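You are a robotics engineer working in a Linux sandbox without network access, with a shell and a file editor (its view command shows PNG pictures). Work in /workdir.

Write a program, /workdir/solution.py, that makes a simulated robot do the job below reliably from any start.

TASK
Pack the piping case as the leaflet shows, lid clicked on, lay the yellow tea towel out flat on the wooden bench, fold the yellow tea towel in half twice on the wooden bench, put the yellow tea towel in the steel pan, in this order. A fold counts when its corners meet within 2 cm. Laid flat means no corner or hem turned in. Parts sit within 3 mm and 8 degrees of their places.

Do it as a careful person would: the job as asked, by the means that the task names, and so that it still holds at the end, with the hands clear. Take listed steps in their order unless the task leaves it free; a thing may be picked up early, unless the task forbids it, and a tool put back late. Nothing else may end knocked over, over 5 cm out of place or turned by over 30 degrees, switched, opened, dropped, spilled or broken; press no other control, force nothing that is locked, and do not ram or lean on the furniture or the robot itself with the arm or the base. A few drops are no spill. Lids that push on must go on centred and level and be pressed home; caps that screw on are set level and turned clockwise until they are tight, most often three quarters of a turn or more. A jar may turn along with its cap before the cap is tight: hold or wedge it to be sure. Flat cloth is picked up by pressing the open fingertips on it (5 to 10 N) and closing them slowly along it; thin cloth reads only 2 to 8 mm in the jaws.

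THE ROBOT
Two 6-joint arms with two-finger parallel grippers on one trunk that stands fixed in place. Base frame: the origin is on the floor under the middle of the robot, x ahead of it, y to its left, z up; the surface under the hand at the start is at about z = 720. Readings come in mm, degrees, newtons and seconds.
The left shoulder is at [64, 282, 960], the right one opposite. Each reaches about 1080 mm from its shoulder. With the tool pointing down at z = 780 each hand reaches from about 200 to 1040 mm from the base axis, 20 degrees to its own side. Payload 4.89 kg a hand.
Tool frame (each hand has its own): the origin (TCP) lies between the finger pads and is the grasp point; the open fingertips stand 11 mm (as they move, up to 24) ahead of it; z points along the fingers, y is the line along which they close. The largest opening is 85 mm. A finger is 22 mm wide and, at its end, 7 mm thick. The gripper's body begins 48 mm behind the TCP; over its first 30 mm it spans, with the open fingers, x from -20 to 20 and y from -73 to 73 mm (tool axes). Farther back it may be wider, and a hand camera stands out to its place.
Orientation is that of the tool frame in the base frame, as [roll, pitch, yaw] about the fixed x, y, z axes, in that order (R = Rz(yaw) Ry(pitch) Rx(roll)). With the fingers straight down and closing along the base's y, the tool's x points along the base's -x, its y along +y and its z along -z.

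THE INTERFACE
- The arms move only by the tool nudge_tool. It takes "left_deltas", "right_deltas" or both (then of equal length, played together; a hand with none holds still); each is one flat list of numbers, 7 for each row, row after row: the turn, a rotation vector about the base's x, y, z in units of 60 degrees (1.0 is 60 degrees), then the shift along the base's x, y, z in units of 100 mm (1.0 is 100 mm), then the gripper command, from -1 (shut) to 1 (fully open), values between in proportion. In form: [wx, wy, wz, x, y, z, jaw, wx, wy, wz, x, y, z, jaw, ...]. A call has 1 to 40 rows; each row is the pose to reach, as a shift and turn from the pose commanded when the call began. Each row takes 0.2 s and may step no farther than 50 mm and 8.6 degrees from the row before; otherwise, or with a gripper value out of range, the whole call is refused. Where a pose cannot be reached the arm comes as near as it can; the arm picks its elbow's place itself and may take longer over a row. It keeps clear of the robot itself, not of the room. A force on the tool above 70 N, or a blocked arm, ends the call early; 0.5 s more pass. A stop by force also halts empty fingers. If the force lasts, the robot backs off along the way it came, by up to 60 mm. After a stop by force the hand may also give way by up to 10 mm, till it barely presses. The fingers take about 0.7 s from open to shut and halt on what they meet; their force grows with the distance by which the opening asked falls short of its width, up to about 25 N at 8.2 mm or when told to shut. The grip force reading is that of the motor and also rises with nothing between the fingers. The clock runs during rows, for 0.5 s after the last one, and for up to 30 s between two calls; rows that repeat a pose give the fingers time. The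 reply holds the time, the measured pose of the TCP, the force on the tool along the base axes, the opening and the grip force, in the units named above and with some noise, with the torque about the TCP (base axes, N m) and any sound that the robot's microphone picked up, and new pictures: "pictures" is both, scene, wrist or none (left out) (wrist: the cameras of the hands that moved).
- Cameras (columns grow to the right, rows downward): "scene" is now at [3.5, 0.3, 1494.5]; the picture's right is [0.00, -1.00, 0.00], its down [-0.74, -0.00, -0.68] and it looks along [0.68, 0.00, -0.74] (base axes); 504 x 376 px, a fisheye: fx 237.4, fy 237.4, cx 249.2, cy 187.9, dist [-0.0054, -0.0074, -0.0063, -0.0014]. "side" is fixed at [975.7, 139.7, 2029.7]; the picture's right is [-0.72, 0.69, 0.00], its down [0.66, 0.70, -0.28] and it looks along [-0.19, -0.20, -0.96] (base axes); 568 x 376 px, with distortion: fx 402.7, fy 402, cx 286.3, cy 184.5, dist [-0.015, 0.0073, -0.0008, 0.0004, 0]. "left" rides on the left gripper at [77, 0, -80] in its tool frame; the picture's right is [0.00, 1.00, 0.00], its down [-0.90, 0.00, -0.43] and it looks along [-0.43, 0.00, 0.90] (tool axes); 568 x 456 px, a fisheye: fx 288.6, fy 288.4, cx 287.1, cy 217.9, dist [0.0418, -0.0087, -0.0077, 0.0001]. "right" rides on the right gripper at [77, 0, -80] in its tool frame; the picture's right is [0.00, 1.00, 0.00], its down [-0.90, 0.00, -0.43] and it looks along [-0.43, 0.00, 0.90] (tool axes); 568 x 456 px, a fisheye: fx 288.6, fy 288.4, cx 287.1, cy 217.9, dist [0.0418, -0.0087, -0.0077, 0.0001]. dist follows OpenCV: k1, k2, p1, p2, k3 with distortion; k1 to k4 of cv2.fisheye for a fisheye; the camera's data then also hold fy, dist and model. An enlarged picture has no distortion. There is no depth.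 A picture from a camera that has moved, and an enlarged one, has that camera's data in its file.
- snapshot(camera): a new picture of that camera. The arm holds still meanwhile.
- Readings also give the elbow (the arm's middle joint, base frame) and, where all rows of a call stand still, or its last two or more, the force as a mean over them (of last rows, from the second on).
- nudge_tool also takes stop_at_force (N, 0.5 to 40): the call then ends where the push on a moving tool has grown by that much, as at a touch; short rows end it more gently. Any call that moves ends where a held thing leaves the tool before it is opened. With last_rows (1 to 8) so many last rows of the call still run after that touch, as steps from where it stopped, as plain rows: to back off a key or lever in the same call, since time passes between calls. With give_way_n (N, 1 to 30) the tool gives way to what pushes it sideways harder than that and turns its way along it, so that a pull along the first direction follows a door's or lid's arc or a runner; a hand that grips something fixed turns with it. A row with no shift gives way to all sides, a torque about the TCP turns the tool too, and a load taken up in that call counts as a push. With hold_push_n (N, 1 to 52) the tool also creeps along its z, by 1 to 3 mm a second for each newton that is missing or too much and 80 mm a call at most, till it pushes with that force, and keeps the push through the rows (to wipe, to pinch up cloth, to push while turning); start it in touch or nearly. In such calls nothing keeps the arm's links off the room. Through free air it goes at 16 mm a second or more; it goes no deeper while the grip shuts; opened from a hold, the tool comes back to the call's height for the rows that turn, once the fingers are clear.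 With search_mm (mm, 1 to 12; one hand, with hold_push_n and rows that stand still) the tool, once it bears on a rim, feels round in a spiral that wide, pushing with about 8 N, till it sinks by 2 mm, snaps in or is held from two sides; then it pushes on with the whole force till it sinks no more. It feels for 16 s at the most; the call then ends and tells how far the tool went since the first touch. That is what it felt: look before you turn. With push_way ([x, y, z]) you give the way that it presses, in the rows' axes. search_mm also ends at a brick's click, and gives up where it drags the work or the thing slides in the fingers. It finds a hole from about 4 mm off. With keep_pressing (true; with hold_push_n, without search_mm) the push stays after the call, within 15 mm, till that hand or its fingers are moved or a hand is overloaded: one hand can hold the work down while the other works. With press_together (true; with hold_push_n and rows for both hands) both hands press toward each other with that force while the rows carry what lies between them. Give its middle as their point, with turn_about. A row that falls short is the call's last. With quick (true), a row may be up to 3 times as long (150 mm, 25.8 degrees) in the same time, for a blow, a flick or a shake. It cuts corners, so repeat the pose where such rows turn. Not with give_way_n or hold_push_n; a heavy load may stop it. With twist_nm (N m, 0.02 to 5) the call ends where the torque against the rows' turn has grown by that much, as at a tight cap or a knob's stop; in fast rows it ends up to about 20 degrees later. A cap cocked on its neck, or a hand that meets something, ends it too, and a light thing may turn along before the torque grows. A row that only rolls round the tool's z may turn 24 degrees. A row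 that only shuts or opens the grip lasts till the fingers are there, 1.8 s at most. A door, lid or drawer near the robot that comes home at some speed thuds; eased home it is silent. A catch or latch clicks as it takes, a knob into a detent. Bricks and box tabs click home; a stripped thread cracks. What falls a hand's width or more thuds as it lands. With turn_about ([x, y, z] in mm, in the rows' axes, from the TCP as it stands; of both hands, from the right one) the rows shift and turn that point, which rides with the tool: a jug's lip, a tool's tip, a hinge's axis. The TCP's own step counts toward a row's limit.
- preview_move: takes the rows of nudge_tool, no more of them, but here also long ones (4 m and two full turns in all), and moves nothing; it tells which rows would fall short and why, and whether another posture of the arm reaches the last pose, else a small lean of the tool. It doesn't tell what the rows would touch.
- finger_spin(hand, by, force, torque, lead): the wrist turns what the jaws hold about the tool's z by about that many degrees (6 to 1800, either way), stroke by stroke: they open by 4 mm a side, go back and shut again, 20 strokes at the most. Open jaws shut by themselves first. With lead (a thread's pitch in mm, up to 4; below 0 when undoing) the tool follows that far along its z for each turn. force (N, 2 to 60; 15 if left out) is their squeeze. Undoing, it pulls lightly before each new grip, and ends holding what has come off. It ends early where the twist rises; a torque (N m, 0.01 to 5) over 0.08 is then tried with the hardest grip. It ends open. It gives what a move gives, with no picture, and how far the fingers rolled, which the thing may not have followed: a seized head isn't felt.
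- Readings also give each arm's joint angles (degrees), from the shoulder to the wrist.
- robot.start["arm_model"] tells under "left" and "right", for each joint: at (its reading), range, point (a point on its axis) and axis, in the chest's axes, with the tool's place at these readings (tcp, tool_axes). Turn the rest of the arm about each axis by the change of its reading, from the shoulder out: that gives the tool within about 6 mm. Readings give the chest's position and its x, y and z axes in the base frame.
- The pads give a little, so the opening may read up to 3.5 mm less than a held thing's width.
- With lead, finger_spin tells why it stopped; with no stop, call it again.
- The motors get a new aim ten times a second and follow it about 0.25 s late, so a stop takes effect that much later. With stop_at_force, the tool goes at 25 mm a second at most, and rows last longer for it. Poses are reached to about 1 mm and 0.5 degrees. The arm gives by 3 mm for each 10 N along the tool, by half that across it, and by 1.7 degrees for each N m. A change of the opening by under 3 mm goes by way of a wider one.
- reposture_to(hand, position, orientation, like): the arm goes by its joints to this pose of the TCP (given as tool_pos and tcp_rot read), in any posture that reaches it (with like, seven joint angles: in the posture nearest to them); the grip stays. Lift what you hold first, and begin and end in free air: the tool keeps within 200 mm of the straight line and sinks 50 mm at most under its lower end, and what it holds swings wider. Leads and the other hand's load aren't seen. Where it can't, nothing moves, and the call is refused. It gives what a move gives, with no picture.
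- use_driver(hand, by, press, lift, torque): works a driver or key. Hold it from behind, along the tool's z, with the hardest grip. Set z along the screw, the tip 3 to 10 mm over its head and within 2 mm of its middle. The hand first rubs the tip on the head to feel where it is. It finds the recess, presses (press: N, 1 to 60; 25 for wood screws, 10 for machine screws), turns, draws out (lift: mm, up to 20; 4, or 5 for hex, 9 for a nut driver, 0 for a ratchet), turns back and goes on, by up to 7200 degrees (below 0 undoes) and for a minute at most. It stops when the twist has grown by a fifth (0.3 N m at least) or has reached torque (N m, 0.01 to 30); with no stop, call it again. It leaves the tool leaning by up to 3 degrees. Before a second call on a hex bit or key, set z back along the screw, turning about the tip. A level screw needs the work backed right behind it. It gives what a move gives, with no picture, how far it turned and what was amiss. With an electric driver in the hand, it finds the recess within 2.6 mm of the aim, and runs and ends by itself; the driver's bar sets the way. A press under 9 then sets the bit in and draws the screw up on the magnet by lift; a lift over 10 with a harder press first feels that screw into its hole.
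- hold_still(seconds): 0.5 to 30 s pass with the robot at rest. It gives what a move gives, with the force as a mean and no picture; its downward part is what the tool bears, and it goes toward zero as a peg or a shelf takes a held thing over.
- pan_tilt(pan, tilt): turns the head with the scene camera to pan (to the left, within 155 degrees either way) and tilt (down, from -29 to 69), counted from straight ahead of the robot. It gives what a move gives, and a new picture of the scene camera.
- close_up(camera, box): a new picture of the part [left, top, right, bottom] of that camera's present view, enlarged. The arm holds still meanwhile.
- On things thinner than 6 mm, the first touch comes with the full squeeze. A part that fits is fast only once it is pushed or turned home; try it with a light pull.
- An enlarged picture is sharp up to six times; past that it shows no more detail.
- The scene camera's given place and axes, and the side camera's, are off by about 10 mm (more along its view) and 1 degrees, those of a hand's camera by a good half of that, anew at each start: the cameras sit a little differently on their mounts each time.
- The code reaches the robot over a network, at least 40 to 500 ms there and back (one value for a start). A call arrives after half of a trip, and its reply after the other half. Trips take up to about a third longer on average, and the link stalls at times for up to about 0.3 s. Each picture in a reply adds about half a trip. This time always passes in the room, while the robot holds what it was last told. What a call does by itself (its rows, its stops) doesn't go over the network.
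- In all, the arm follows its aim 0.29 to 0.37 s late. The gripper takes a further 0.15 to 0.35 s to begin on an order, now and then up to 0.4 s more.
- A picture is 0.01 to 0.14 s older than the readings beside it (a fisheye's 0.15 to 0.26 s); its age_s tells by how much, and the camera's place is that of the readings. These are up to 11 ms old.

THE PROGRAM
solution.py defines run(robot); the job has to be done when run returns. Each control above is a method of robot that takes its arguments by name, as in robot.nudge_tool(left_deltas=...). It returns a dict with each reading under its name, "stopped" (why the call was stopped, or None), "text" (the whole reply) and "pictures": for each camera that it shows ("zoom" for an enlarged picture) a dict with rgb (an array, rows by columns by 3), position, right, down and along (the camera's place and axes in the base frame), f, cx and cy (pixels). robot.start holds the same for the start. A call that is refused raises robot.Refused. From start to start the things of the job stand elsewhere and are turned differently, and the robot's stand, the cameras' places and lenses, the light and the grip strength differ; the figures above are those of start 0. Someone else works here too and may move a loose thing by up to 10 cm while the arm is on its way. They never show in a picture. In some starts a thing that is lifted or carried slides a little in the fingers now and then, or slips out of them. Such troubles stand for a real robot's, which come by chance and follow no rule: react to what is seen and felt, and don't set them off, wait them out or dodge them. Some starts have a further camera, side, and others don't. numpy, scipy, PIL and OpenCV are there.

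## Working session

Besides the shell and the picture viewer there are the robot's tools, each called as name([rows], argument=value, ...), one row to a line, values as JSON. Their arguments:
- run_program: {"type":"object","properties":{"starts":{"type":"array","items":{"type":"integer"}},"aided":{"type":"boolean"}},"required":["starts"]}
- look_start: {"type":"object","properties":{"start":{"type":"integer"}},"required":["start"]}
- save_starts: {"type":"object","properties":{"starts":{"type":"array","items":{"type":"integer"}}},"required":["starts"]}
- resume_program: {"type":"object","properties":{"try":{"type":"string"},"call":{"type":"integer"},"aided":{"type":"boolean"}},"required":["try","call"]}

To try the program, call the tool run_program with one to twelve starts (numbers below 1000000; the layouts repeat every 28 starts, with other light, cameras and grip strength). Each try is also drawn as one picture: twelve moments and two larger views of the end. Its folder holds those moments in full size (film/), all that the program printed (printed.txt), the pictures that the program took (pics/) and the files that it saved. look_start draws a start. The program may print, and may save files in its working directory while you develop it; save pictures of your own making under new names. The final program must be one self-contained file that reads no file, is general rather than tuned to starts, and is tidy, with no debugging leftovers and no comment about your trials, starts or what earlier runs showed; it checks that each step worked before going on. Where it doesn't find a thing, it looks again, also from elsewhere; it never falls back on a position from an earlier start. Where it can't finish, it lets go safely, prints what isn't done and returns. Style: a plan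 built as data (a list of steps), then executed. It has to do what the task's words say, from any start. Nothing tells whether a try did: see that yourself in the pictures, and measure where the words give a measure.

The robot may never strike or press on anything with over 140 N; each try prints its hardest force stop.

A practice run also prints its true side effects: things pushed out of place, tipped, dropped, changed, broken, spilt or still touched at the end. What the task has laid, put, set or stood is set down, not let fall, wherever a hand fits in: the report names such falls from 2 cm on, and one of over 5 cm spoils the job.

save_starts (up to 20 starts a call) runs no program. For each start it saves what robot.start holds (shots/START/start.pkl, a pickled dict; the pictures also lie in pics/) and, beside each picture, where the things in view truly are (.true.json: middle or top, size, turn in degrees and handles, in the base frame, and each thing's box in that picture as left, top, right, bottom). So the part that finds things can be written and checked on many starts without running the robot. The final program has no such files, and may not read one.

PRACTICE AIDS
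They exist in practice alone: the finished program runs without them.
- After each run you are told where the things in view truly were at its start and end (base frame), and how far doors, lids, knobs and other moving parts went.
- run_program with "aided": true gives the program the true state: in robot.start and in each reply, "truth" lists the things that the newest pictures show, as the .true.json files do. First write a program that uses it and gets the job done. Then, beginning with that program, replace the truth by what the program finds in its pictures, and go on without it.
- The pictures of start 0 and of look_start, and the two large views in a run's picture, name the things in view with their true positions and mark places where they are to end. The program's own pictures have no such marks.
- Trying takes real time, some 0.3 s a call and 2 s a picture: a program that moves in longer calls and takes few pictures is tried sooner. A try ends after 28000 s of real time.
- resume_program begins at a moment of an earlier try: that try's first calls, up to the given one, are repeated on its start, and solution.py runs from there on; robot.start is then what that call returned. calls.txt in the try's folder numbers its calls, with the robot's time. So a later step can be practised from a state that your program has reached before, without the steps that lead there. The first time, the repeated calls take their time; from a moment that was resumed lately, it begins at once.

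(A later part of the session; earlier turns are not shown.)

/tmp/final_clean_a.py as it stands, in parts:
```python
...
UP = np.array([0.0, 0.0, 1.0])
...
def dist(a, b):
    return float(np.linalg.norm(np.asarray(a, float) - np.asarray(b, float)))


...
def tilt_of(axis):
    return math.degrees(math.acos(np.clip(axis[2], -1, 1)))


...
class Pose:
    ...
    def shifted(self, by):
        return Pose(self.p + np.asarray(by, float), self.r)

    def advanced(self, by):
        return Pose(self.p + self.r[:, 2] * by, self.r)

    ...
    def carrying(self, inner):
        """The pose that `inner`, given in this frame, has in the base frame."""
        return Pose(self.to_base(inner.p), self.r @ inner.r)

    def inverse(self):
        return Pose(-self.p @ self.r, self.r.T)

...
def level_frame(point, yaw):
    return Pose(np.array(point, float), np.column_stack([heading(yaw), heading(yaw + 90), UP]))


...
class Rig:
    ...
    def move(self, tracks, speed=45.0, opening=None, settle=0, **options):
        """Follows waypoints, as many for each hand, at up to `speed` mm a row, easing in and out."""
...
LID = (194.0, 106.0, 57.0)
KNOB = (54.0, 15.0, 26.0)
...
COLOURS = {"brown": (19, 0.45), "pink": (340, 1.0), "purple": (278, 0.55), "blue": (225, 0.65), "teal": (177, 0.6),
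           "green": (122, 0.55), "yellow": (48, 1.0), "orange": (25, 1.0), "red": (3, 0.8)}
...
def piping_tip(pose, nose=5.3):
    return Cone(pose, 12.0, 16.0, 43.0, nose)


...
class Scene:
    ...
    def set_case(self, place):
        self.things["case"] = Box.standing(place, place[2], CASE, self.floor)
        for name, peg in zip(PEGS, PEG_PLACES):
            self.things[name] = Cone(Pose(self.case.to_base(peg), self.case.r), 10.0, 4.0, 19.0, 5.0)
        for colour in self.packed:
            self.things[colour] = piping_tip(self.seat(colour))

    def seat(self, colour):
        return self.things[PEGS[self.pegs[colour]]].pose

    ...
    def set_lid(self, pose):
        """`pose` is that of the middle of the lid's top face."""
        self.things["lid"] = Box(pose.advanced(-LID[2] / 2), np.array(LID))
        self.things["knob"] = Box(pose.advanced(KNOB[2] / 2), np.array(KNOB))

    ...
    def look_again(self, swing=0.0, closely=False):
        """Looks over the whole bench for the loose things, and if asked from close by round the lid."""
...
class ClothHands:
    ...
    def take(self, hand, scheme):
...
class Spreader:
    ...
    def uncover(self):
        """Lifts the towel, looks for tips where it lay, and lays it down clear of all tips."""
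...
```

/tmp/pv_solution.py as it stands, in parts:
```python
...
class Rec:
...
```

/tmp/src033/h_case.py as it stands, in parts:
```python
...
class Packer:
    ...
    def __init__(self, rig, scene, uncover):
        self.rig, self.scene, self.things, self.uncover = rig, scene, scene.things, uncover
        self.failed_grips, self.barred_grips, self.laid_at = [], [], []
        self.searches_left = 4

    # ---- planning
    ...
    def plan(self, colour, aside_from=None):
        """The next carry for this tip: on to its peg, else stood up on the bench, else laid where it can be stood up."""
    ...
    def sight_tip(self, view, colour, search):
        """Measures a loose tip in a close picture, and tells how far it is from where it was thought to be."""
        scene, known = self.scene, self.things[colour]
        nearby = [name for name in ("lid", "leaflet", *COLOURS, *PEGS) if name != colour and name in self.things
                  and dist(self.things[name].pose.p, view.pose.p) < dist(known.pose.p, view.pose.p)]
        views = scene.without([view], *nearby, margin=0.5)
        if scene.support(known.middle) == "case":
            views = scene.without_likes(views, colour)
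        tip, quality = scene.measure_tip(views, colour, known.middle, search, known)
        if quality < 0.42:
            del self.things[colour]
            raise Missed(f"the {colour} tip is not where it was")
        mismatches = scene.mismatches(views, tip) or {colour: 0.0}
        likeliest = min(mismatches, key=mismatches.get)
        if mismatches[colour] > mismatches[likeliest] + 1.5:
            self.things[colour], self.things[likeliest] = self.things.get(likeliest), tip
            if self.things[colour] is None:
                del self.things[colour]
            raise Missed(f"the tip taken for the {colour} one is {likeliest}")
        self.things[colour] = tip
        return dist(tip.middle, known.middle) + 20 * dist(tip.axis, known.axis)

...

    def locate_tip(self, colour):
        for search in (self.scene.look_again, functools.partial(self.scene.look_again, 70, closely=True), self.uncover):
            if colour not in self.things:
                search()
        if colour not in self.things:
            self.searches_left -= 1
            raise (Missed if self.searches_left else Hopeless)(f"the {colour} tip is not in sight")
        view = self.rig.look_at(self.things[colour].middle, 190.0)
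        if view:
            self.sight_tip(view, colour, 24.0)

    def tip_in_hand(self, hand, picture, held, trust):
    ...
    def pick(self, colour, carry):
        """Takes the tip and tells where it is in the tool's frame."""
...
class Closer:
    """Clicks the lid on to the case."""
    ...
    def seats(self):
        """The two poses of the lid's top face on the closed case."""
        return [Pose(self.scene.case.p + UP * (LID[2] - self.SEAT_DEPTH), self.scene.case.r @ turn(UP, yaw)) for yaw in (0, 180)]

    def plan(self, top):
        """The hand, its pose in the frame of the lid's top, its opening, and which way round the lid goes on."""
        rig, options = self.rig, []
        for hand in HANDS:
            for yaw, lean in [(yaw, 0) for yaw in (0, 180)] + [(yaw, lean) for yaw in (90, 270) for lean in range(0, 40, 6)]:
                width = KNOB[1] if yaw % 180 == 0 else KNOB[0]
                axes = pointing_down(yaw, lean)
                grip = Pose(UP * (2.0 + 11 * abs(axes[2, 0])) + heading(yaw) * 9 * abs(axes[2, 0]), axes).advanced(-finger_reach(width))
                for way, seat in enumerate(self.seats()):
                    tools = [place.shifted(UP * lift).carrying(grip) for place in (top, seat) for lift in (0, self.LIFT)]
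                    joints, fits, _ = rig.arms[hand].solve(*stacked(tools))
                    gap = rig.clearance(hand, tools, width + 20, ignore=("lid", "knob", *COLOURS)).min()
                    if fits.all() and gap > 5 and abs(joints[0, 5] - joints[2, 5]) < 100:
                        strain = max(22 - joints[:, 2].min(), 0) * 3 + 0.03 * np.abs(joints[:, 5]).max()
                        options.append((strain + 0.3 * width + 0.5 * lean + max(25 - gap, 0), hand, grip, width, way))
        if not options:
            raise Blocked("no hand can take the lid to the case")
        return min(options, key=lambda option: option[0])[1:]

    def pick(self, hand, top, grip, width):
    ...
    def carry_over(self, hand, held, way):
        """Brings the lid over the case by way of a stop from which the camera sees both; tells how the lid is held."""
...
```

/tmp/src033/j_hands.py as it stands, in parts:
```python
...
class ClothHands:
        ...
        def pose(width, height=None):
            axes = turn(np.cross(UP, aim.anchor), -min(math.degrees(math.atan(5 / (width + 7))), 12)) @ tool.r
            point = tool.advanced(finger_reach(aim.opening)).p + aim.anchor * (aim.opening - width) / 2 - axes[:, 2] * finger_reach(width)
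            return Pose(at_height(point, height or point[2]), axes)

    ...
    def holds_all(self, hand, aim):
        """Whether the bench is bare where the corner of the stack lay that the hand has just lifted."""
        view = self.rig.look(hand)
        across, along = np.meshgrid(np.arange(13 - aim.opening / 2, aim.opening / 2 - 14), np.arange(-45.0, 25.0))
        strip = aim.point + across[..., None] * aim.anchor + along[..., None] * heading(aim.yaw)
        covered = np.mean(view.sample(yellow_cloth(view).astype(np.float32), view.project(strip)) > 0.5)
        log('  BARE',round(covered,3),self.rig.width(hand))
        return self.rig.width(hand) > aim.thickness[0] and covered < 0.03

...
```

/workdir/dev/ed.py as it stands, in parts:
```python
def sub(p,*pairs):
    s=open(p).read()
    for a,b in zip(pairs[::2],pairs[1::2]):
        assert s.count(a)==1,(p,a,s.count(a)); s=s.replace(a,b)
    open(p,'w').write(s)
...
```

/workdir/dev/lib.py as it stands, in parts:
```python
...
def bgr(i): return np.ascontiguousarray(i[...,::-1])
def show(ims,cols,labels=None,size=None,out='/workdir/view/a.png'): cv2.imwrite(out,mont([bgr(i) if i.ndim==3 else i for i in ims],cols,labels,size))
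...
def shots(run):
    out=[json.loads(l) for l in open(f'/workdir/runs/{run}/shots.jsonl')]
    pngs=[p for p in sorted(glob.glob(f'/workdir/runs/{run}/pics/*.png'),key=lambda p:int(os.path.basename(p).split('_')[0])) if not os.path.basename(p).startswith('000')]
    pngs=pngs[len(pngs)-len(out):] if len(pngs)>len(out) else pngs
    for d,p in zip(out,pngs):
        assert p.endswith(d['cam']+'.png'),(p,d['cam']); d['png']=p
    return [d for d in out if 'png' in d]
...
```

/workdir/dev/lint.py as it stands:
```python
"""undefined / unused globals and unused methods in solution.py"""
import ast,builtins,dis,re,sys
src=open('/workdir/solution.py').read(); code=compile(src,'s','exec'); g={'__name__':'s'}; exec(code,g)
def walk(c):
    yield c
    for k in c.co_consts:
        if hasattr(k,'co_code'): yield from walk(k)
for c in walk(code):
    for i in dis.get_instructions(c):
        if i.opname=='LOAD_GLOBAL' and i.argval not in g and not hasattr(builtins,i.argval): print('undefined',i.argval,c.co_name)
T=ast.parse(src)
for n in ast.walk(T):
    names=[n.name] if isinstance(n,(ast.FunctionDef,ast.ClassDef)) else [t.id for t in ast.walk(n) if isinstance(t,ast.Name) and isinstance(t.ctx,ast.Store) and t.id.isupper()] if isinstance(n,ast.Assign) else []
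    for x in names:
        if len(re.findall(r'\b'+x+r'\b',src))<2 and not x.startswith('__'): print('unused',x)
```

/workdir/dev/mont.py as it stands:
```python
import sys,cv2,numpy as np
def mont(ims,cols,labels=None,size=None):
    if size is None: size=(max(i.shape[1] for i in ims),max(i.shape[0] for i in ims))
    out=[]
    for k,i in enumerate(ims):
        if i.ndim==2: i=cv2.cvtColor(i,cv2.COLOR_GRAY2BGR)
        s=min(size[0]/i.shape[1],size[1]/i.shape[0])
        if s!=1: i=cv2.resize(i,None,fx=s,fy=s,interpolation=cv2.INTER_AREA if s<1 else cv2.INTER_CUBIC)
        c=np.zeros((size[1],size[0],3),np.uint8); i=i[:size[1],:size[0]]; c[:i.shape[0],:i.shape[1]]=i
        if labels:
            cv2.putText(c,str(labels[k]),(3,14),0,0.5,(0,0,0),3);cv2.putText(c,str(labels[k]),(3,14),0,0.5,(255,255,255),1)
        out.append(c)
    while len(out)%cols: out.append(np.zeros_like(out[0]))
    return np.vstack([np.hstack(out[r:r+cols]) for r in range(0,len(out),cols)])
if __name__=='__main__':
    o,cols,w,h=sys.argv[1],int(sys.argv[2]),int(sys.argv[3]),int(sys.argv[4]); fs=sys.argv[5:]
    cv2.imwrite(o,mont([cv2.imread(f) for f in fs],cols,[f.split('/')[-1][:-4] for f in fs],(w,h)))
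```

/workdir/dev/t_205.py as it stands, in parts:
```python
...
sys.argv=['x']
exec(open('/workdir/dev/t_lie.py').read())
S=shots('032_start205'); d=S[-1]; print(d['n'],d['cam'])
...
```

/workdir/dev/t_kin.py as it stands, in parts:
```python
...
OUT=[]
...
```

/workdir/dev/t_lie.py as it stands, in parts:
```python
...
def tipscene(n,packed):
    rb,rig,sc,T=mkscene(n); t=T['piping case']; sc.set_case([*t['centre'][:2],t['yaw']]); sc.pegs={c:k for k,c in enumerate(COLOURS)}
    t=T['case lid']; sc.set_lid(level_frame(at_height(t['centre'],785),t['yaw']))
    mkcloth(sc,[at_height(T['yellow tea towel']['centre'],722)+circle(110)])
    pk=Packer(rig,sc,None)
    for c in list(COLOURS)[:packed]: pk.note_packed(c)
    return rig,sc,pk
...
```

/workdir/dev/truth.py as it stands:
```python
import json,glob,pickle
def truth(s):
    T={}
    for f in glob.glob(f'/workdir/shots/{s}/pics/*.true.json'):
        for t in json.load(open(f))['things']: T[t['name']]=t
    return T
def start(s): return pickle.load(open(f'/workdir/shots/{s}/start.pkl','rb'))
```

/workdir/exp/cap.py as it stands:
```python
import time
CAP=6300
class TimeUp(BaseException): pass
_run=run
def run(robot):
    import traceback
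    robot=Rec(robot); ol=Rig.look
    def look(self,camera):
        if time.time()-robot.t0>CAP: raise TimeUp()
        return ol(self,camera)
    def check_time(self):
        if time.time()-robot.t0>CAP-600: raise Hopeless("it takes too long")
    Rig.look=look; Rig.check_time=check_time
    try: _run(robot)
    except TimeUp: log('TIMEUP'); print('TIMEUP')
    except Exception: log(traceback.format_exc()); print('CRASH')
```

```bash
cd /workdir; sed -n 205,279p src/k_towel.py; grep -n "MISSED\|=====\|FAILED\|UNCOV\|PLAN" runs/033_start235/log.txt | cut -c1-120 | awk '{$1=""; print}' | uniq -c | head -40; awk '/teal tip on its peg/,/green tip on/' runs/033_start235/log.txt | grep -B2 "not where it was" | grep nudge | cut -c1-70; grep -h "GATHER\|BARE\|PAN?" runs/03[0-3]*/log.txt | paste -sd' ' | sed 's/GATHER/\nGATHER/g' | cut -c1-150
```

```text
        missing, wavy = np.array([LENGTH, WIDTH] * 2) + 8 - side_lengths(corners), np.abs(cloth.plan_distance(rim)).max()
        log('FLAT?',np.round(side_lengths(corners)),'needs',np.round(missing),'blunt',round(cloth.plan_distance(corners).max()),'wavy',round(wavy),'area',round(cloth.area/LENGTH/WIDTH,3),'room',round(self.taken.plan_distance(rim).min()),round(cloth.sure.mean(),3))
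        return np.abs(missing).max() < 13 + slack and wavy < 12 and self.taken.plan_distance(rim).min() > -15 and all(
            cloth.bluntness(corner, bearing(unit(corner - before) + unit(corner - after))) < 1.55
            for before, corner, after in zip(np.roll(corners, 1, 0), corners, np.roll(corners, -1, 0)))

    def heap(self, hand):
        """Lets the towel down from one hand on the free bench, as far from the loose tips as there is room for."""
        for berth in (150.0, 110.0, 75.0, 45.0):
            places = self.hands.placements(self.scene.taken(berth), (-70, 200, 150), (-110, 260, 240), 30, 110)
            schemes = [Scheme(0.0, {}, corner_hang(hand), Lay(frame, cost, 0.0, 20.0, heaped=230.0), []) for frame, cost in places]
            with contextlib.suppress(Unreachable):
                return self.carry(schemes, self.hands.rig.fingertips(hand) + UP * 30)

    def let_go(self):
        """Lays down what the hands still hold."""
        hands, rig = self.hands, self.hands.rig
        for hand in sorted(hands.holding, key=rig.width):
            tips = rig.fingertips(hand)
            down = dist(tips, hands.pinched[hand]) < 30 or tips[2] < self.scene.floor + 50 and self.scene.on_bench(40)(tips)
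            if len(hands.holding) == 1 and not down and rig.width(hand) > HELD_WIDTH:
                with contextlib.suppress(Failed):
                    self.heap(hand)
            hands.release([hand])

    def look_under(self):
        """The tips lie round the lid, so the corner farthest from it is the least likely to have one under it."""
        scene, cloth = self.scene, self.hands.watch()
        places = [level_frame(cloth.middle + heading(yaw) * 230 + UP * 60, yaw) for yaw in range(0, 360, 30)]
        lays = [Lay(frame, 0.0, 0.0, 300.0, heaped=100.0) for frame in places if scene.bench.plan_distance(frame.p) < -40
                and min(scene.things[name].plan_distance(frame.p) for name in ("leaflet", "lid")) > 110]
        self.lift_by_corner(cloth, lambda corner: dist(corner.point, scene.things["lid"].pose.p),
                            lambda hand: [Scheme(0.0, {}, corner_hang(hand), lay, []) for lay in lays], 520.0)
        view = self.hands.rig.look_at(cloth.middle, 380.0, [hand for hand in HANDS if hand not in self.hands.holding])
        if view:
            known = dict(scene.things)
            scene.find_towel([view])
            scene.find_tips([view])
            scene.things.update(known)

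    def uncover(self):
        """Lifts the towel, looks for tips where it lay, and lays it down clear of all tips."""
        for _ in range(5):
            try:
                self.look_under()
                break
            except (Missed, Dropped) as trouble:
                print(f"Lifting the towel again: {trouble}.")
                log('TROUBLE',repr(trouble))
            finally:
                self.let_go()
        self.hands.lumps.clear()
        self.hands.watch(self.scene.bench.pose.to_base([-110, 0, 0]))

    def lay_flat(self):
        """If an earlier call has ended with the towel flat, it is laid down anew even if it still is."""
        place, anew, self.last_lay = None, self.was_flat, None
        for attempt in range(24):
            self.hands.rig.check_time()
            try:
                cloth, self.taken = self.hands.watch(place), self.scene.taken()
                if not anew and self.lies_flat(cloth, np.clip(2 * attempt - 6, 0, 7)):
                    self.was_flat = True
                    return
                scheme, anew = self.lay_by_hem(cloth) or self.open_out(cloth), False
                self.hands.release(HANDS, scheme)
                self.last_lay, place = scheme.lay, scheme.lay.at(scheme.hang.drop / 2 + 20).p
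            except (Missed, Dropped, Blocked) as trouble:
                print(f"Taking the towel up again: {trouble}.")
                log('TROUBLE',repr(trouble))
                self.let_go()
                place = None
        raise Failed("the towel does not lie flat")


      1  find the things of the job
      1  put the brown tip on its peg
      1  brown left 4 [ 0. 0. -1.] None None
      1  put the pink tip on its peg
      1  pink left 5 [ 0. 0. -1.] None None
      1  put the purple tip on its peg
      1  purple left 5 [ 0. 0. -1.] None None
      1  put the blue tip on its peg
      1  Missed('the blue tip is not where it was')
      1  blue right 5 [ 0. 0. -1.] None None
      1  put the teal tip on its peg
     10  Missed('the teal tip is not where it was')
      1  Failed('the teal tip is not on its peg')
      1  put the teal tip on its peg
      9  Missed('the teal tip is not where it was')
      1  teal right 2 [ 0. 0. -1.] None None
      1  put the green tip on its peg
      1  green left 4 [ 0. 0. -1.] None None
      1  put the yellow tip on its peg
      1  yellow left 6 [ 0. 0. -1.] None None
      1  put the orange tip on its peg
      1  orange right 2 [ 0. 0. -1.] None None
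      1  put the red tip on its peg
      1  red right 2 [ 0. 0. -1.] None None
      1  click the lid on
      1  left [ 0. 0. -1.] 15.0 1
      1  lay the towel out flat
      1  fold the towel in half
      1  fold the towel in half again
      1  TooThin('the fingers have got only the upper layer')
      1  lay the towel out flat
      1  Hopeless('it takes too long')
#179 t350 r575 nudge  l12 [951.9, 77.5, 914.3] F[0.2, 0.0, -0.2] w84.7
#234 t454 r716 nudge  l12 [945.0, 83.7, 915.9] F[-0.1, 0.2, 0.2] w84.7
#289 t558 r870 nudge  l12 [944.8, 82.8, 914.8] F[0.6, 0.2, -0.2] w84.7
#344 t661 r1079 nudge  l12 [946.6, 83.3, 914.4] F[-0.7, -0.2, -0.4] w8
#399 t764 r1261 nudge  l12 [953.2, 82.7, 914.8] F[-0.4, -0.4, 0.1] w84
#454 t868 r1417 nudge  l12 [951.5, 80.9, 917.2] F[-0.2, 0.0, -0.5] w84
#509 t972 r1534 nudge  l12 [945.6, 81.8, 916.5] F[0.4, -1.0, 0.4] w84.
#564 t1077 r1638 nudge  l12 [945.3, 85.9, 916.5] F[-0.9, 0.3, 0.2] w84
#619 t1182 r1752 nudge  l12 [943.8, 81.2, 916.6] F[0.0, 0.8, 0.5] w84.
#674 t1287 r1876 nudge  l12 [953.1, 80.0, 915.0] F[0.3, 0.2, 0.9] w84.
#727 t1388 r1975 nudge  l12 [942.1, 83.1, 915.7] F[0.7, -0.6, -0.3] w8
#782 t1493 r2077 nudge  l12 [944.0, 81.8, 916.5] F[-0.7, 0.4, -0.7] w8
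#837 t1599 r2183 nudge  l12 [952.5, 81.9, 915.2] F[0.6, -0.3, -0.3] w8
#892 t1705 r2295 nudge  l12 [945.2, 83.5, 916.5] F[0.0, 0.2, -0.5] w84
#947 t1809 r2401 nudge  l12 [952.0, 79.7, 915.2] F[-1.1, -0.2, -0.3] w
#1002 t1913 r2503 nudge  l12 [943.4, 84.8, 918.1] F[0.3, -0.2, 0.4] w8
#1057 t2017 r2605 nudge  l12 [943.1, 83.6, 916.9] F[0.4, -0.4, -0.2] w
#1112 t2123 r2707 nudge  l12 [943.2, 82.6, 917.6] F[0.3, -0.4, 0.7] w8
#1167 t2228 r2816 nudge  l12 [944.5, 85.2, 916.3] F[-1.5, -0.2, -0.8] 
  
GATHER right 6.2 19.1   BARE 1.0 1.0 6.3 [344.0, -513.0, 722.0]   
GATHER right 15.7 39.0   BARE 1.0 1.0 15.3 [508.0, -181.0, 722.0]   
GATHER right 3.4 38.6   BARE 1.0 0.54 3.4 [517.0, -237.0, 722.0]   
GATHER right 6.5 22.4   BARE 1.0 0.75 3.3 [461.0, -103.0, 722.0]   
GATHER right 14.0 36.7   BARE 1.0 1.0 13.2 [503.0, -4.0, 722.0]   
GATHER right 14.3 36.6   BARE 1.0 1.0 11.5 [502.0, -5.0, 722.0]   
GATHER right 9.9 31.7   BARE 1.0 1.0 9.5 [499.0, -6.0, 722.0] PAN? [[-101.0, 100.0], [-78.0, -114.0], [75.0, -63.0], [61.0, 115.0]]   
GATHER right 11.3 20.7   BARE 1.0 1.0 9.6 [548.0, -110.0, 722.0]   
GATHER right 10.7 20.2   BARE 1.0 1.0 10.0 [553.0, -97.0, 722.0] PAN? [[-89.0, 84.0], [-100.0, -128.0], [64.0, -111.0], [73.0, 75.0]]   
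GATHER right 10.3 33.3   BARE 1.0 1.0 9.7 [442.0, 43.0, 722.0]   
GATHER right 7.6 34.6   BARE 1.0 1.0 6.7 [441.0, 77.0, 722.0]   
GATHER right 8.0 37.5   BARE 1.0 1.0 8.0 [439.0, 65.0, 722.0] PAN? [[-90.0, 109.0], [-95.0, -105.0], [68.0, -109.0], [78.0, 77.0]]   
GATHER right 11.6 25.1   BARE 0.0 8.3 PAN? [[-90.0, 103.0], [-79.0, -107.0], [78.0, -100.0], [75.0, 106.0]]   
GATHER right 7.2 12.0   BARE 0.489 4.4   
GATHER right 9.1 25.1   BARE 0.0 8.4 PAN? [[-67.0, 107.0], [-76.0, -91.0], [83.0, -106.0], [96.0, 104.0]]   
GATHER right 14.0 24.8   BARE 0.0 10.8 PAN? [[-87.0, 110.0], [-98.0, -106.0], [64.0, -99.0], [78.0, 94.0]]   
GATHER right 13.3 26.5   BARE 0.0 10.0 PAN? [[-85.0, 90.0], [-76.0, -112.0], [86.0, -100.0], [75.0, 109.0]]   
GATHER right 12.0 36.5   BARE 0.432 11.6   
GATHER right 19.7 27.8   BARE 0.0 19.7   
GATHER right 5.8 15.1   BARE 0.0 4.5   
GATHER right 11.0 21.6   BARE 0.0 6.7   
GATHER right 8.0 22.9   BARE 0.0 7.7 PAN? [[-91.0, 101.0], [-85.0, -110.0], [83.0, -99.0], [69.0, 111.0]]   
GATHER right 3.4 43.7   BARE 0.05 3.4   
GATHER right 13.1 19.6   BARE 0.0 10.3 PAN? [[-95.0, 106.0], [-73.0, -99.0], [85.0, -81.0], [65.0, 126.0]]   
GATHER right 7.2 21.4   BARE 0.524 6.8   
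GATHER right 8.2 37.5   BARE 0.0 7.4 PAN? [[-80.0, 88.0], [-71.0, -113.0], [95.0, -105.0], [80.0, 102.0]]   
GATHER right 8.3 35.1   BARE 0.071 8.0
```

```bash
cd /workdir && cat > /tmp/l4.py <<'EOF'
import sys,re
def log(*a): print(*a)
exec(open('/workdir/dev/lib.py').read())
ims=[];lab=[]
for n in (244,238,241,236,237,240):
    run=f'033_start{n}'; S=shots(run); L=open(f'/workdir/runs/{run}/log.txt').read().split('\n')
    for i,l in enumerate(L):
        if 'BARE' in l:
            m=[re.search(r'nudge +([lr])\d+ \[([^\]]*)\]',x) for x in L[i-3:i]]; m=[x for x in m if x][-1]
            h={'l':'left','r':'right'}[m.group(1)]; p=np.array(eval(m.group(2)))
            k=min((d for d in S if d['cam']==h),key=lambda d:dist(np.array(d['reading'][h+'_tool_pos']),p))
            ims.append(bgr(cv2.imread(k['png']))); lab.append(f'{n} {l}')
show(ims,3,lab)
EOF
timeout 100 python /tmp/l4.py
```

```text
(no output)
```

View /workdir/view/a.png

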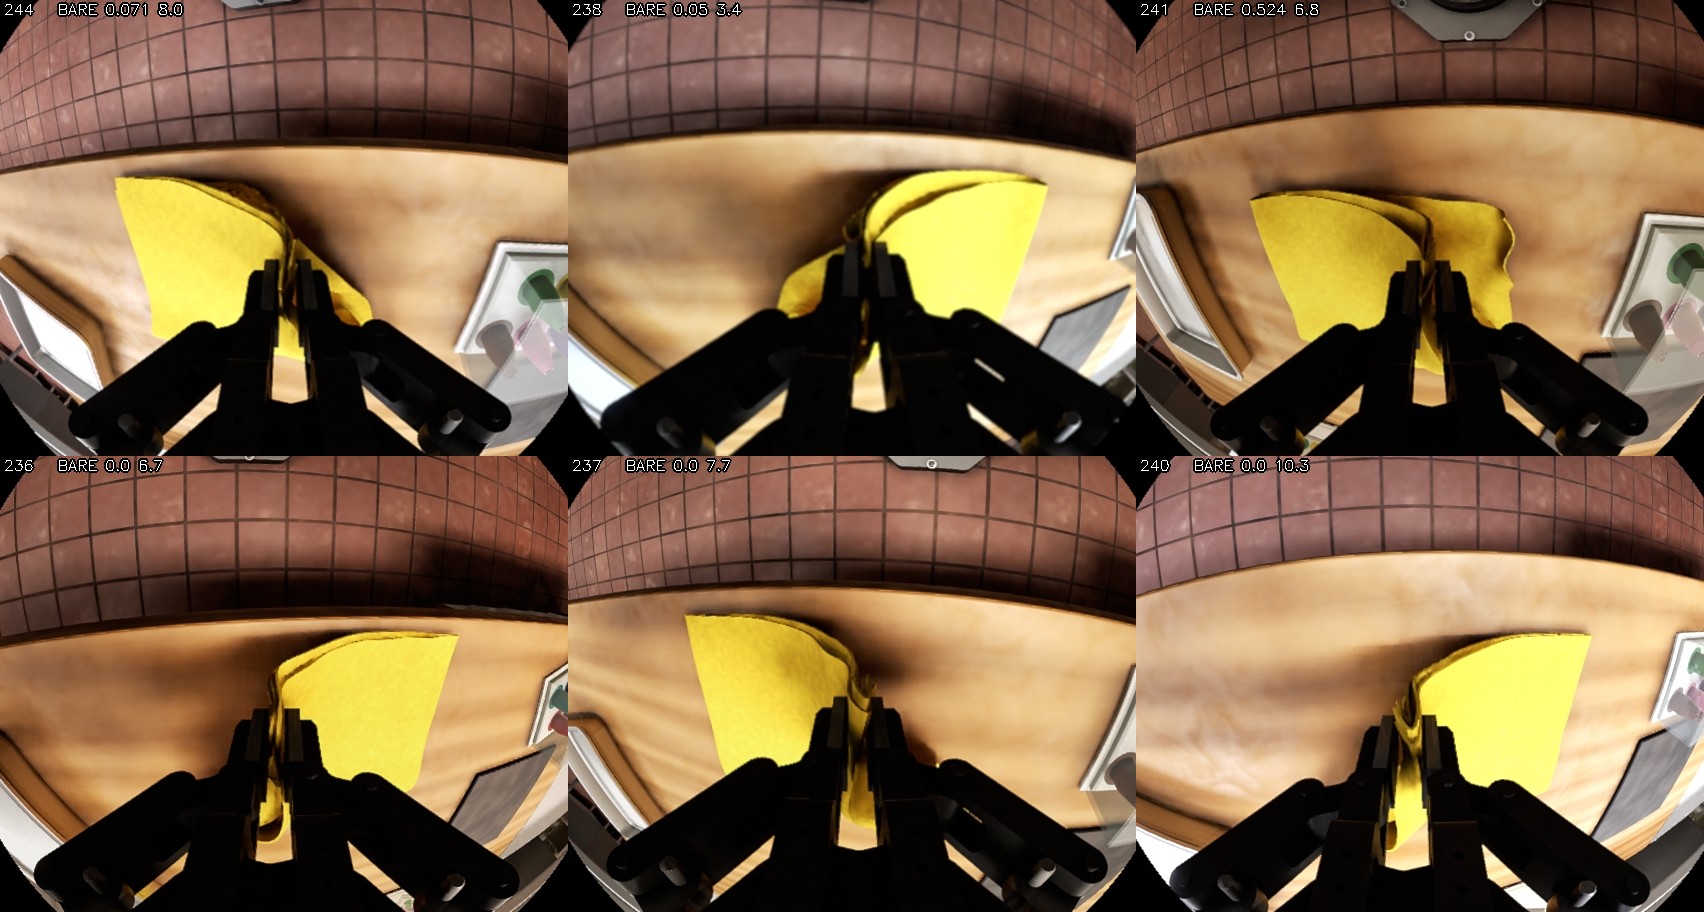

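```bash
cd /workdir && python - <<'EOF'
exec(open('/workdir/dev/ed.py').read())
sub('src/j_hands.py','and covered < 0.03','and covered < 0.15')
sub('src/h_case.py',
'''            for yaw, lean in [(yaw, 0) for yaw in (0, 180)] + [(yaw, lean) for yaw in (90, 270) for lean in range(0, 40, 6)]:
                width = KNOB[1] if yaw % 180 == 0 else KNOB[0]
''',
'''            for yaw, lean in itertools.product((0, 180, 90, 270), range(0, 40, 6)):
                width, last_resort = (KNOB[1], lean > 0) if yaw % 180 == 0 else (KNOB[0], False)
''')
sub('src/h_case.py',
'''                        options.append((strain + 0.3 * width + 0.5 * lean + max(25 - gap, 0), hand, grip, width, way))
''',
'''                        cost = strain + 0.3 * width + 0.5 * lean + max(25 - gap, 0) + 100 * last_resort
                        options.append((cost, hand, grip, width, way))
''')
sub('src/h_case.py',
'''        self.failed_grips, self.barred_grips, self.laid_at = [], [], []
        self.searches_left = 4
''',
'''        self.failed_grips, self.barred_grips, self.laid_at, self.bare_places = [], [], [], []
        self.searches_left = 4
''')
sub('src/h_case.py',
'''        self.failed_grips, self.barred_grips, self.laid_at = [], [], []
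        for attempt''',
'''        self.failed_grips, self.barred_grips, self.laid_at, self.bare_places = [], [], [], []
        for attempt''')
sub('src/h_case.py',
'''        if quality < 0.42:
            del self.things[colour]
''',
'''        if quality < 0.42:
            self.bare_places.append(self.things.pop(colour).middle)
''')
sub('src/h_case.py',
'''    def locate_tip(self, colour):
        for search in (self.scene.look_again, functools.partial(self.scene.look_again, 70, closely=True), self.uncover):
            if colour not in self.things:
                search()
''',
'''    def locate_tip(self, colour):
        """A sighting from afar does not count at a place where two close looks have found nothing."""
        for swing, closely in ((0, False), (70, True)):
            if colour not in self.things:
                self.scene.look_again(swing, closely)
            if colour in self.things and sum(dist(self.things[colour].middle, place) < 40 for place in self.bare_places) > 1:
                del self.things[colour]
        if colour not in self.things:
            self.bare_places.clear()
            self.uncover()
''')
EOF
grep -n "TWO_LAYERS" src/*.py; sed -i 's/3\.65/3.25/' src/i_plan.py; grep -n "TWO_LAYERS" src/i_plan.py; diff -r src /tmp/src033
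cat > /tmp/l5.py <<'EOF'
import sys
sys.argv=['x']
exec(open('/workdir/dev/t_lie.py').read())
def trial(n,lid=None,case=None):
    rig,sc,pk=tipscene(n,9)
    if lid:
        sc.set_lid(level_frame(np.array([*lid[:2],785.]),lid[2])); sc.set_case(case)
        for c in COLOURS: sc.things[c]=piping_tip(sc.seat(c))
    cl=Closer(rig,sc); top=sc.things['lid'].pose.advanced(LID[2]/2)
    try: hand,grip,width,way=cl.plan(top)
    except Blocked as e: return print(n,e)
    msg=''
    if lid or (width==15 and tilt_of(-grip.r[:,2])>1):
        OUT.clear()
        cl.fit_lid=lambda views,top,*a,**k:(top,0.9); rig.look=lambda h:type('V',(),{'without':lambda s,x:s})(); sc.check_case=lambda *a,**k:True
        rig.width=lambda h:15.0
        try:
            held=cl.pick(hand,top,grip,width); held=cl.carry_over(hand,held,way)
            rig.move({hand:[cl.seats()[way].carrying(held.inverse()).shifted(UP*-4)]},speed=5.0)
            msg='carried, lid off seat '+str(np.round(rig.pose(hand).carrying(held).p-cl.seats()[way].p,1))+str([o for o in OUT if 'unreach' in o])
        except Failed as e: msg=repr(e)
    print(n,hand,round(tilt_of(-grip.r[:,2])),width,way,msg,flush=True)
trial(21,(515,767,148),[324,524,-39])
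for n in range(28): trial(n)
EOF
timeout 200 python /tmp/l5.py
```

```text
src/i_plan.py:7:TWO_LAYERS = 3.65
src/j_hands.py:174:        if aim.both_layers and self.rig.width(hand) < TWO_LAYERS:
7:TWO_LAYERS = 3.25
diff -r src/h_case.py /tmp/src033/h_case.py
44c44
<         self.failed_grips, self.barred_grips, self.laid_at, self.bare_places = [], [], [], []
---
>         self.failed_grips, self.barred_grips, self.laid_at = [], [], []
192c192
<             self.bare_places.append(self.things.pop(colour).middle)
---
>             del self.things[colour]
215,216c215
<         """A sighting from afar does not count at a place where two close looks have found nothing."""
<         for swing, closely in ((0, False), (70, True)):
---
>         for search in (self.scene.look_again, functools.partial(self.scene.look_again, 70, closely=True), self.uncover):
218,223c217
<                 self.scene.look_again(swing, closely)
<             if colour in self.things and sum(dist(self.things[colour].middle, place) < 40 for place in self.bare_places) > 1:
<                 del self.things[colour]
<         if colour not in self.things:
<             self.bare_places.clear()
<             self.uncover()
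---
>                 search()
368c362
<         self.failed_grips, self.barred_grips, self.laid_at, self.bare_places = [], [], [], []
---
>         self.failed_grips, self.barred_grips, self.laid_at = [], [], []
439,440c433,434
<             for yaw, lean in itertools.product((0, 180, 90, 270), range(0, 40, 6)):
<                 width, last_resort = (KNOB[1], lean > 0) if yaw % 180 == 0 else (KNOB[0], False)
---
>             for yaw, lean in [(yaw, 0) for yaw in (0, 180)] + [(yaw, lean) for yaw in (90, 270) for lean in range(0, 40, 6)]:
>                 width = KNOB[1] if yaw % 180 == 0 else KNOB[0]
449,450c443
<                         cost = strain + 0.3 * width + 0.5 * lean + max(25 - gap, 0) + 100 * last_resort
<                         options.append((cost, hand, grip, width, way))
---
>                         options.append((strain + 0.3 * width + 0.5 * lean + max(25 - gap, 0), hand, grip, width, way))
diff -r src/i_plan.py /tmp/src033/i_plan.py
7c7
< TWO_LAYERS = 3.25
---
> TWO_LAYERS = 3.65
diff -r src/j_hands.py /tmp/src033/j_hands.py
166c166
<         return self.rig.width(hand) > aim.thickness[0] and covered < 0.15
---
>         return self.rig.width(hand) > aim.thickness[0] and covered < 0.03
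21 left 12 15.0 1 carried, lid off seat [ 0.  0. -4.][]
0 left 0 15.0 0 
1 left 0 15.0 0 
2 right 0 15.0 1 
3 left 0 15.0 1 
4 left 0 15.0 1 
5 left 0 15.0 0 
6 left 0 15.0 1 
7 left 0 15.0 1 
8 left 6 54.0 0 
9 left 0 15.0 0 
10 left 0 15.0 0 
11 left 0 15.0 0 
12 left 0 15.0 1 
13 left 0 15.0 0 
14 left 0 15.0 0 
15 left 0 15.0 1 
16 left 6 54.0 1 
17 left 0 15.0 0 
18 left 6 54.0 0 
19 left 0 15.0 0 
20 left 0 15.0 1 
21 left 18 15.0 1 carried, lid off seat [ 0.  0. -4.][]
22 left 0 15.0 0 
23 left 0 15.0 1 
24 left 0 15.0 1 
25 left 0 15.0 0 
26 left 0 15.0 0 
27 left 0 15.0 0 
```

```bash
cd /workdir && python dev/build.py && python dev/lint.py && cp solution.py /tmp/final_clean_b.py; nproc; for n in 237 240 243 245; do echo $n; awk '/^#/{last=$1" "$2" "$3} /^=====/{print "   ",last,$0}' runs/033_start$n/log.txt | grep -v "tip on" | head -12; grep "^#" runs/033_start$n/log.txt | tail -1 | cut -c1-30; done; cat dev/build.py; ls dev; cat dev/h_cap.py dev/cap.py 2>/dev/null
```

```text
3149 lines
unused run
2
237
     ===== find the things of the job
    #227 t0 r656 ===== click the lid on
    #252 t510 r831 ===== lay the towel out flat
    #329 t0 r1506 ===== fold the towel in half
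    #348 t0 r1611 ===== fold the towel in half again
    #375 t0 r1849 ===== put the towel in the pan
#394 t938 r1961 nudge  r12 [39
240
     ===== find the things of the job
    #192 t0 r605 ===== click the lid on
    #214 t394 r675 ===== lay the towel out flat
    #357 t0 r1878 ===== fold the towel in half
    #390 t0 r2061 ===== fold the towel in half again
    #417 t0 r2326 ===== put the towel in the pan
#435 t1017 r2417 nudge  r16 [3
243
     ===== find the things of the job
    #208 t0 r586 ===== click the lid on
    #229 t411 r643 ===== lay the towel out flat
    #311 t0 r1421 ===== fold the towel in half
    #330 t0 r1515 ===== fold the towel in half again
    #339 t736 r1571 ===== lay the towel out flat
    #538 t0 r2787 ===== fold the towel in half
    #557 t0 r2897 ===== fold the towel in half again
    #580 t0 r3101 ===== put the towel in the pan
#599 t1457 r3206 nudge  r11 [3
245
     ===== find the things of the job
    #362 t0 r1114 ===== click the lid on
    #472 t0 r1426 ===== click the lid on
    #582 t0 r1632 ===== click the lid on
    #692 t0 r1851 ===== click the lid on
    #802 t0 r2036 ===== click the lid on
    #912 t0 r2232 ===== click the lid on
    #1022 t0 r2427 ===== click the lid on
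    #1132 t0 r2620 ===== click the lid on
    #1242 t0 r2811 ===== click the lid on
    #1352 t0 r3016 ===== click the lid on
    #1462 t0 r3215 ===== click the lid on
#2013 t3572 r4094 nudge  l8 [3
import sys,glob,re
fs=sys.argv[1:]
src=sorted(glob.glob('/workdir/src/*.py'))
txt='\n\n'.join(open(f).read().rstrip('\n')+'\n' for f in src+['/workdir/exp/'+f+'.py' for f in fs])
if not fs:
    txt=re.sub(r'(?m)^ *log\(.*\n','',txt)
open('/workdir/solution.py','w').write(txt); compile(txt,'solution.py','exec'); print(len(txt.splitlines()),'lines')
bare.py
build.py
chk.py
colstat.py
corn.py
ed.py
folds.py
foldstat.py
hems.py
kinall.sh
lay.py
lib.py
lint.py
mont.py
mounts.pkl
p2.py
peek.py
pics.py
room.py
sum.py
sum.sh
t_205.py
t_cal.py
t_clamp.py
t_first.py
t_flat.py
t_geo.py
t_incase.py
t_kin.py
t_leaf.py
t_lie.py
t_sur.py
t_tip.py
t_tips.py
truth.py
v.py
watch.py
why.py
```

```bash
cd /workdir && cat exp/cap.py; cat exp/rec.py; grep -n "def check_time" -A5 src/d_rig.py; grep -n "def call\|def play\|def picture" -A3 src/d_rig.py | head -40; for r in 026 030 031 032 033; do echo -n "$r n=$(ls -d runs/${r}_* | wc -l): "; for d in $(ls -d runs/${r}_* | head -6); do awk '/^#/{last=$3} /^===== lay the/{printf "%s ",last; exit}' $d/log.txt; done; echo; done
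```

```text
import time
CAP=6300
class TimeUp(BaseException): pass
_run=run
def run(robot):
    import traceback
    robot=Rec(robot); ol=Rig.look
    def look(self,camera):
        if time.time()-robot.t0>CAP: raise TimeUp()
        return ol(self,camera)
    def check_time(self):
        if time.time()-robot.t0>CAP-600: raise Hopeless("it takes too long")
    Rig.look=look; Rig.check_time=check_time
    try: _run(robot)
    except TimeUp: log('TIMEUP'); print('TIMEUP')
    except Exception: log(traceback.format_exc()); print('CRASH')

# ======== development only: logs every call, keeps readings beside pictures
import json as _json
_LOG=[]
def log(*a):
    if not _LOG: _LOG.append(open('log.txt','a'))
    print(*a,file=_LOG[0],flush=True)
def _js(o): return o.tolist() if hasattr(o,'tolist') else str(o)
class Rec:
    def __init__(s,robot):
        s._r=robot; s.start=robot.start; s.Refused=robot.Refused; s.truth={}; s.n=0; s.tag=''; s.last=robot.start; s.t0=time.time()
        s._take(robot.start); s.f=open('shots.jsonl','a')
    def _take(s,r):
        tr=r.get('truth')
        if tr:
            for t in (tr['things'] if isinstance(tr,dict) else tr): s.truth[t['name']]=t
        if 'left_tool_pos' in r: s.last=r
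    def __getattr__(s,name):
        def call(**kw):
            t=time.time(); r=getattr(s._r,name)(**kw); s._take(r)
            if name!='preview_move': s.n+=1
            hands=[h for h in HANDS if h+'_deltas' in kw]
            odd=[f'{k}:{str(v)[:90]}' for k,v in r.items() if not k.startswith(('left_','right_','left joints','right joints','chest','head','stopped')) and k not in('text','pictures','time','truth')]
            log(f"#{s.n} t{r.get('time',0):.0f} r{time.time()-s.t0:.0f} {name[:5]}",kw.get('camera',''),*[f"{h[0]}{len(kw[h+'_deltas'])//7} {r[h+'_tool_pos']} F{r.get(h+'_mean force',r[h+'_ft_force'])} w{r[h+'_gripper_width']} g{r[h+'_finger_force']}" for h in hands],(r.get('stopped') or '')[:60],*odd)
            for cam,p in (r.get('pictures') or {}).items():
                print(_json.dumps(dict(n=s.n,cam=cam,camera=kw.get('camera',cam),tag=s.tag,pic={k:v for k,v in p.items() if k!='rgb'},reading={k:v for k,v in s.last.items() if k.startswith(('left_','right_'))},truth=s.truth),default=_js),file=s.f,flush=True)
            return r
        return call
63:    def check_time(self):
64-        if self.reading["time"] > self.TIME_LIMIT:
65-            raise Hopeless("it takes too long")
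66-
67-    def picture(self, camera):
68-        return self.robot.snapshot(camera=camera)["pictures"][camera]
67:    def picture(self, camera):
68-        return self.robot.snapshot(camera=camera)["pictures"][camera]
69-
70-    def look(self, camera):
--
104:    def play(self, rows, **options):
105-        """Sends rows of (pose, opening) for one hand or both, in as many calls as it takes."""
106-        origin = {hand: self.pose(hand) for hand in rows}
107-        count, done, sounds = len(next(iter(rows.values()))), 0, ""
026 n=12: r521 r369 r402 r546 r360 r393 
030 n=12: r345 r431 r327 r782 r411 r462 
031 n=12: r953 r661 r839 r750 r1054 
032 n=12: r629 r780 r1759 
033 n=12: r693 r3263 r812 r831 r640 r1315 
```

```bash
cd /workdir && cp -r src /tmp/src034 && cat > exp/cap2.py <<'EOF'
import time
CAP=1950
class TimeUp(BaseException): pass
_run=run
def run(robot):
    import traceback
    robot=Rec(robot); take=robot._take
    def _take(r):
        if time.time()-robot.t0>CAP: raise TimeUp()
        return take(r)
    robot._take=_take
    try: _run(robot)
    except TimeUp: log('TIMEUP'); print('TIMEUP: cut off by the test harness')
    except Exception: log(traceback.format_exc()); print('CRASH')
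EOF
python dev/build.py rec cap2
```

```text
3231 lines
```

run_program(starts=[273,263,272])

```text
start 273: the program ran to its end; ended at 820 s after 360 calls; force stops 0; side effects: pastry towel is still touched; picture: runs/034_start273/film.png
truly, at the start (base frame, mm): piping case middle [317.0, 524.0, 736.0], turned -38.0 degrees; red piping tip middle [384.0, 873.0, 741.0], turned 14.0 degrees; orange piping tip middle [364.0, 582.0, 732.0], turned 131.0 degrees; yellow piping tip middle [298.0, 794.0, 741.0], turned -103.0 degrees; green piping tip middle [227.0, 698.0, 741.0], turned 79.0 degrees; teal piping tip middle [361.0, 733.0, 749.0], turned 166.0 degrees; blue piping tip middle [435.0, 583.0, 749.0], turned 156.0 degrees; purple piping tip middle [469.0, 460.0, 741.0], turned -85.0 degrees; pink piping tip middle [428.0, 656.0, 749.0], turned 159.0 degrees; brown piping tip middle [602.0, 594.0, 741.0], turned 84.0 degrees; case lid middle [515.0, 767.0, 769.0], turned 148.0 degrees; yellow tea towel middle [620.0, 364.0, 742.0], its own corners [[586.0, 408.0, 721.0], [579.0, 283.0, 721.0], [599.0, 290.0, 766.0], [668.0, 500.0, 721.0]], 25% lying open; wooden bench top [750.0, 481.0, 720.0], turned 135.0 degrees; towel pan top [983.0, 268.0, 724.0], turned -23.0 degrees
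truly, at the end (base frame, mm): piping case middle [320.0, 530.0, 736.0], turned -38.0 degrees; red piping tip middle [259.0, 546.0, 755.0], turned -79.0 degrees; orange piping tip middle [290.0, 523.0, 755.0], turned -54.0 degrees; yellow piping tip middle [320.0, 500.0, 755.0], turned 164.0 degrees; green piping tip middle [350.0, 477.0, 755.0], turned -4.0 degrees; teal piping tip middle [274.0, 596.0, 755.0], turned -150.0 degrees; blue piping tip middle [304.0, 572.0, 755.0], turned 99.0 degrees; purple piping tip middle [334.0, 549.0, 755.0], turned -166.0 degrees; pink piping tip middle [364.0, 526.0, 755.0], turned 93.0 degrees; brown piping tip middle [394.0, 503.0, 755.0], turned 47.0 degrees; case lid middle [320.0, 530.0, 768.0], turned 142.0 degrees; yellow tea towel middle [618.0, 285.0, 1033.0], its own corners [[600.0, 348.0, 914.0], [647.0, 315.0, 1209.0], [610.0, 344.0, 977.0], [655.0, 236.0, 808.0]], 15% lying open; wooden bench top [750.0, 481.0, 720.0], turned 135.0 degrees; towel pan top [983.0, 268.0, 724.0], turned -23.0 degrees
Trying the orange tip again: the orange tip is not in the fingers.
Trying the orange tip again: the orange tip is not where it was.
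Trying the orange tip again: stopped in row 25 (left hand): the held thing left the tool; the commanded pose is now the measured one.
Taking the towel up again: stopped in row 19 (left hand): the held thing left the tool; the commanded pose is now the measured one.
Taking the towel up again: the hands have no way to take the towel.
TIMEUP: cut off by the test harness

start 263: the program ran to its end; ended at 720 s after 345 calls; force stops 0; side effects: pastry towel is still touched; picture: runs/034_start263/film.png
truly, at the start (base frame, mm): piping case middle [512.0, 188.0, 736.0], turned -97.0 degrees; red piping tip middle [672.0, -22.0, 741.0], turned -20.0 degrees; orange piping tip middle [731.0, -4.0, 741.0], turned 54.0 degrees; yellow piping tip middle [619.0, 376.0, 741.0], turned 46.0 degrees; green piping tip middle [717.0, 344.0, 741.0], turned 160.0 degrees; blue piping tip middle [690.0, 214.0, 749.0], turned -159.0 degrees; purple piping tip middle [597.0, 18.0, 741.0], turned -71.0 degrees; pink piping tip middle [535.0, 347.0, 741.0], turned 74.0 degrees; brown piping tip middle [636.0, 133.0, 749.0], turned -153.0 degrees; case lid middle [798.0, 195.0, 769.0], turned -90.0 degrees; yellow tea towel middle [736.0, -108.0, 743.0], its own corners [[729.0, -58.0, 721.0], [646.0, -151.0, 721.0], [735.0, -235.0, 721.0], [865.0, -38.0, 721.0]], 29% lying open; wooden bench top [771.0, -140.0, 720.0], turned 90.0 degrees; towel pan top [754.0, -488.0, 724.0], turned -67.0 degrees; black pastry board middle [738.0, 195.0, 724.0], turned -90.0 degrees; steel pan middle [754.0, -488.0, 740.0], turned -67.0 degrees
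truly, at the end (base frame, mm): piping case middle [512.0, 187.0, 736.0], turned -96.0 degrees; red piping tip middle [495.0, 247.0, 755.0], turned 16.0 degrees; orange piping tip middle [490.0, 209.0, 755.0], turned 90.0 degrees; yellow piping tip middle [487.0, 171.0, 755.0], turned -29.0 degrees; green piping tip middle [482.0, 133.0, 755.0], turned 96.0 degrees; blue piping tip middle [540.0, 223.0, 755.0], turned -124.0 degrees; purple piping tip middle [537.0, 184.0, 755.0], turned -105.0 degrees; pink piping tip middle [533.0, 147.0, 755.0], turned -2.0 degrees; brown piping tip middle [528.0, 109.0, 755.0], turned 155.0 degrees; case lid middle [512.0, 187.0, 768.0], turned -96.0 degrees; yellow tea towel middle [355.0, -177.0, 904.0], its own corners [[328.0, 43.0, 947.0], [350.0, -285.0, 754.0], [342.0, -401.0, 988.0], [358.0, -65.0, 778.0]], 20% lying open; wooden bench top [771.0, -140.0, 720.0], turned 90.0 degrees; towel pan top [754.0, -488.0, 724.0], turned -67.0 degrees
TIMEUP: cut off by the test harness

start 272: the program ran to its end; ended at 655 s after 317 calls; force stops 0; side effects: pastry towel is still touched; picture: runs/034_start272/film.png
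truly, at the start (base frame, mm): piping case middle [636.0, 426.0, 736.0], turned -91.0 degrees; red piping tip middle [1021.0, 499.0, 741.0], turned 31.0 degrees; orange piping tip middle [776.0, 705.0, 741.0], turned 170.0 degrees; yellow piping tip middle [784.0, 576.0, 749.0], turned -99.0 degrees; green piping tip middle [726.0, 280.0, 741.0], turned -35.0 degrees; teal piping tip middle [874.0, 656.0, 741.0], turned -98.0 degrees; blue piping tip middle [535.0, 409.0, 741.0], turned 93.0 degrees; purple piping tip middle [790.0, 457.0, 749.0], turned 40.0 degrees; pink piping tip middle [722.0, 549.0, 749.0], turned 85.0 degrees; brown piping tip middle [885.0, 283.0, 741.0], turned 81.0 degrees; case lid middle [882.0, 419.0, 769.0], turned 93.0 degrees; yellow tea towel middle [822.0, 116.0, 742.0], its own corners [[811.0, 160.0, 721.0], [740.0, 66.0, 731.0], [775.0, 43.0, 731.0], [937.0, 218.0, 723.0]], 25% lying open; wooden bench top [870.0, 160.0, 720.0], turned 90.0 degrees; towel pan top [804.0, -209.0, 724.0], turned -112.0 degrees
truly, at the end (base frame, mm): piping case middle [639.0, 425.0, 736.0], turned -90.0 degrees; red piping tip middle [615.0, 482.0, 755.0], turned 4.0 degrees; orange piping tip middle [615.0, 444.0, 755.0], turned -147.0 degrees; yellow piping tip middle [614.0, 406.0, 755.0], turned -51.0 degrees; green piping tip middle [614.0, 368.0, 755.0], turned 16.0 degrees; teal piping tip middle [662.0, 501.0, 755.0], turned -38.0 degrees; blue piping tip middle [663.0, 463.0, 755.0], turned 136.0 degrees; purple piping tip middle [662.0, 425.0, 755.0], turned 98.0 degrees; pink piping tip middle [662.0, 387.0, 755.0], turned 141.0 degrees; brown piping tip middle [662.0, 349.0, 755.0], turned 82.0 degrees; case lid middle [639.0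, 425.0, 769.0], turned 90.0 degrees; yellow tea towel middle [1028.0, 110.0, 963.0], its own corners [[1032.0, -42.0, 1105.0], [1022.0, -48.0, 770.0], [1014.0, 265.0, 762.0], [1017.0, 263.0, 1102.0]], 14% lying open; wooden bench top [870.0, 160.0, 720.0], turned 90.0 degrees; towel pan top [804.0, -209.0, 724.0], turned -112.0 degrees; piping case leaflet middle [1089.0, 189.0, 853.0], turned -91.0 degrees
TIMEUP: cut off by the test harness
```

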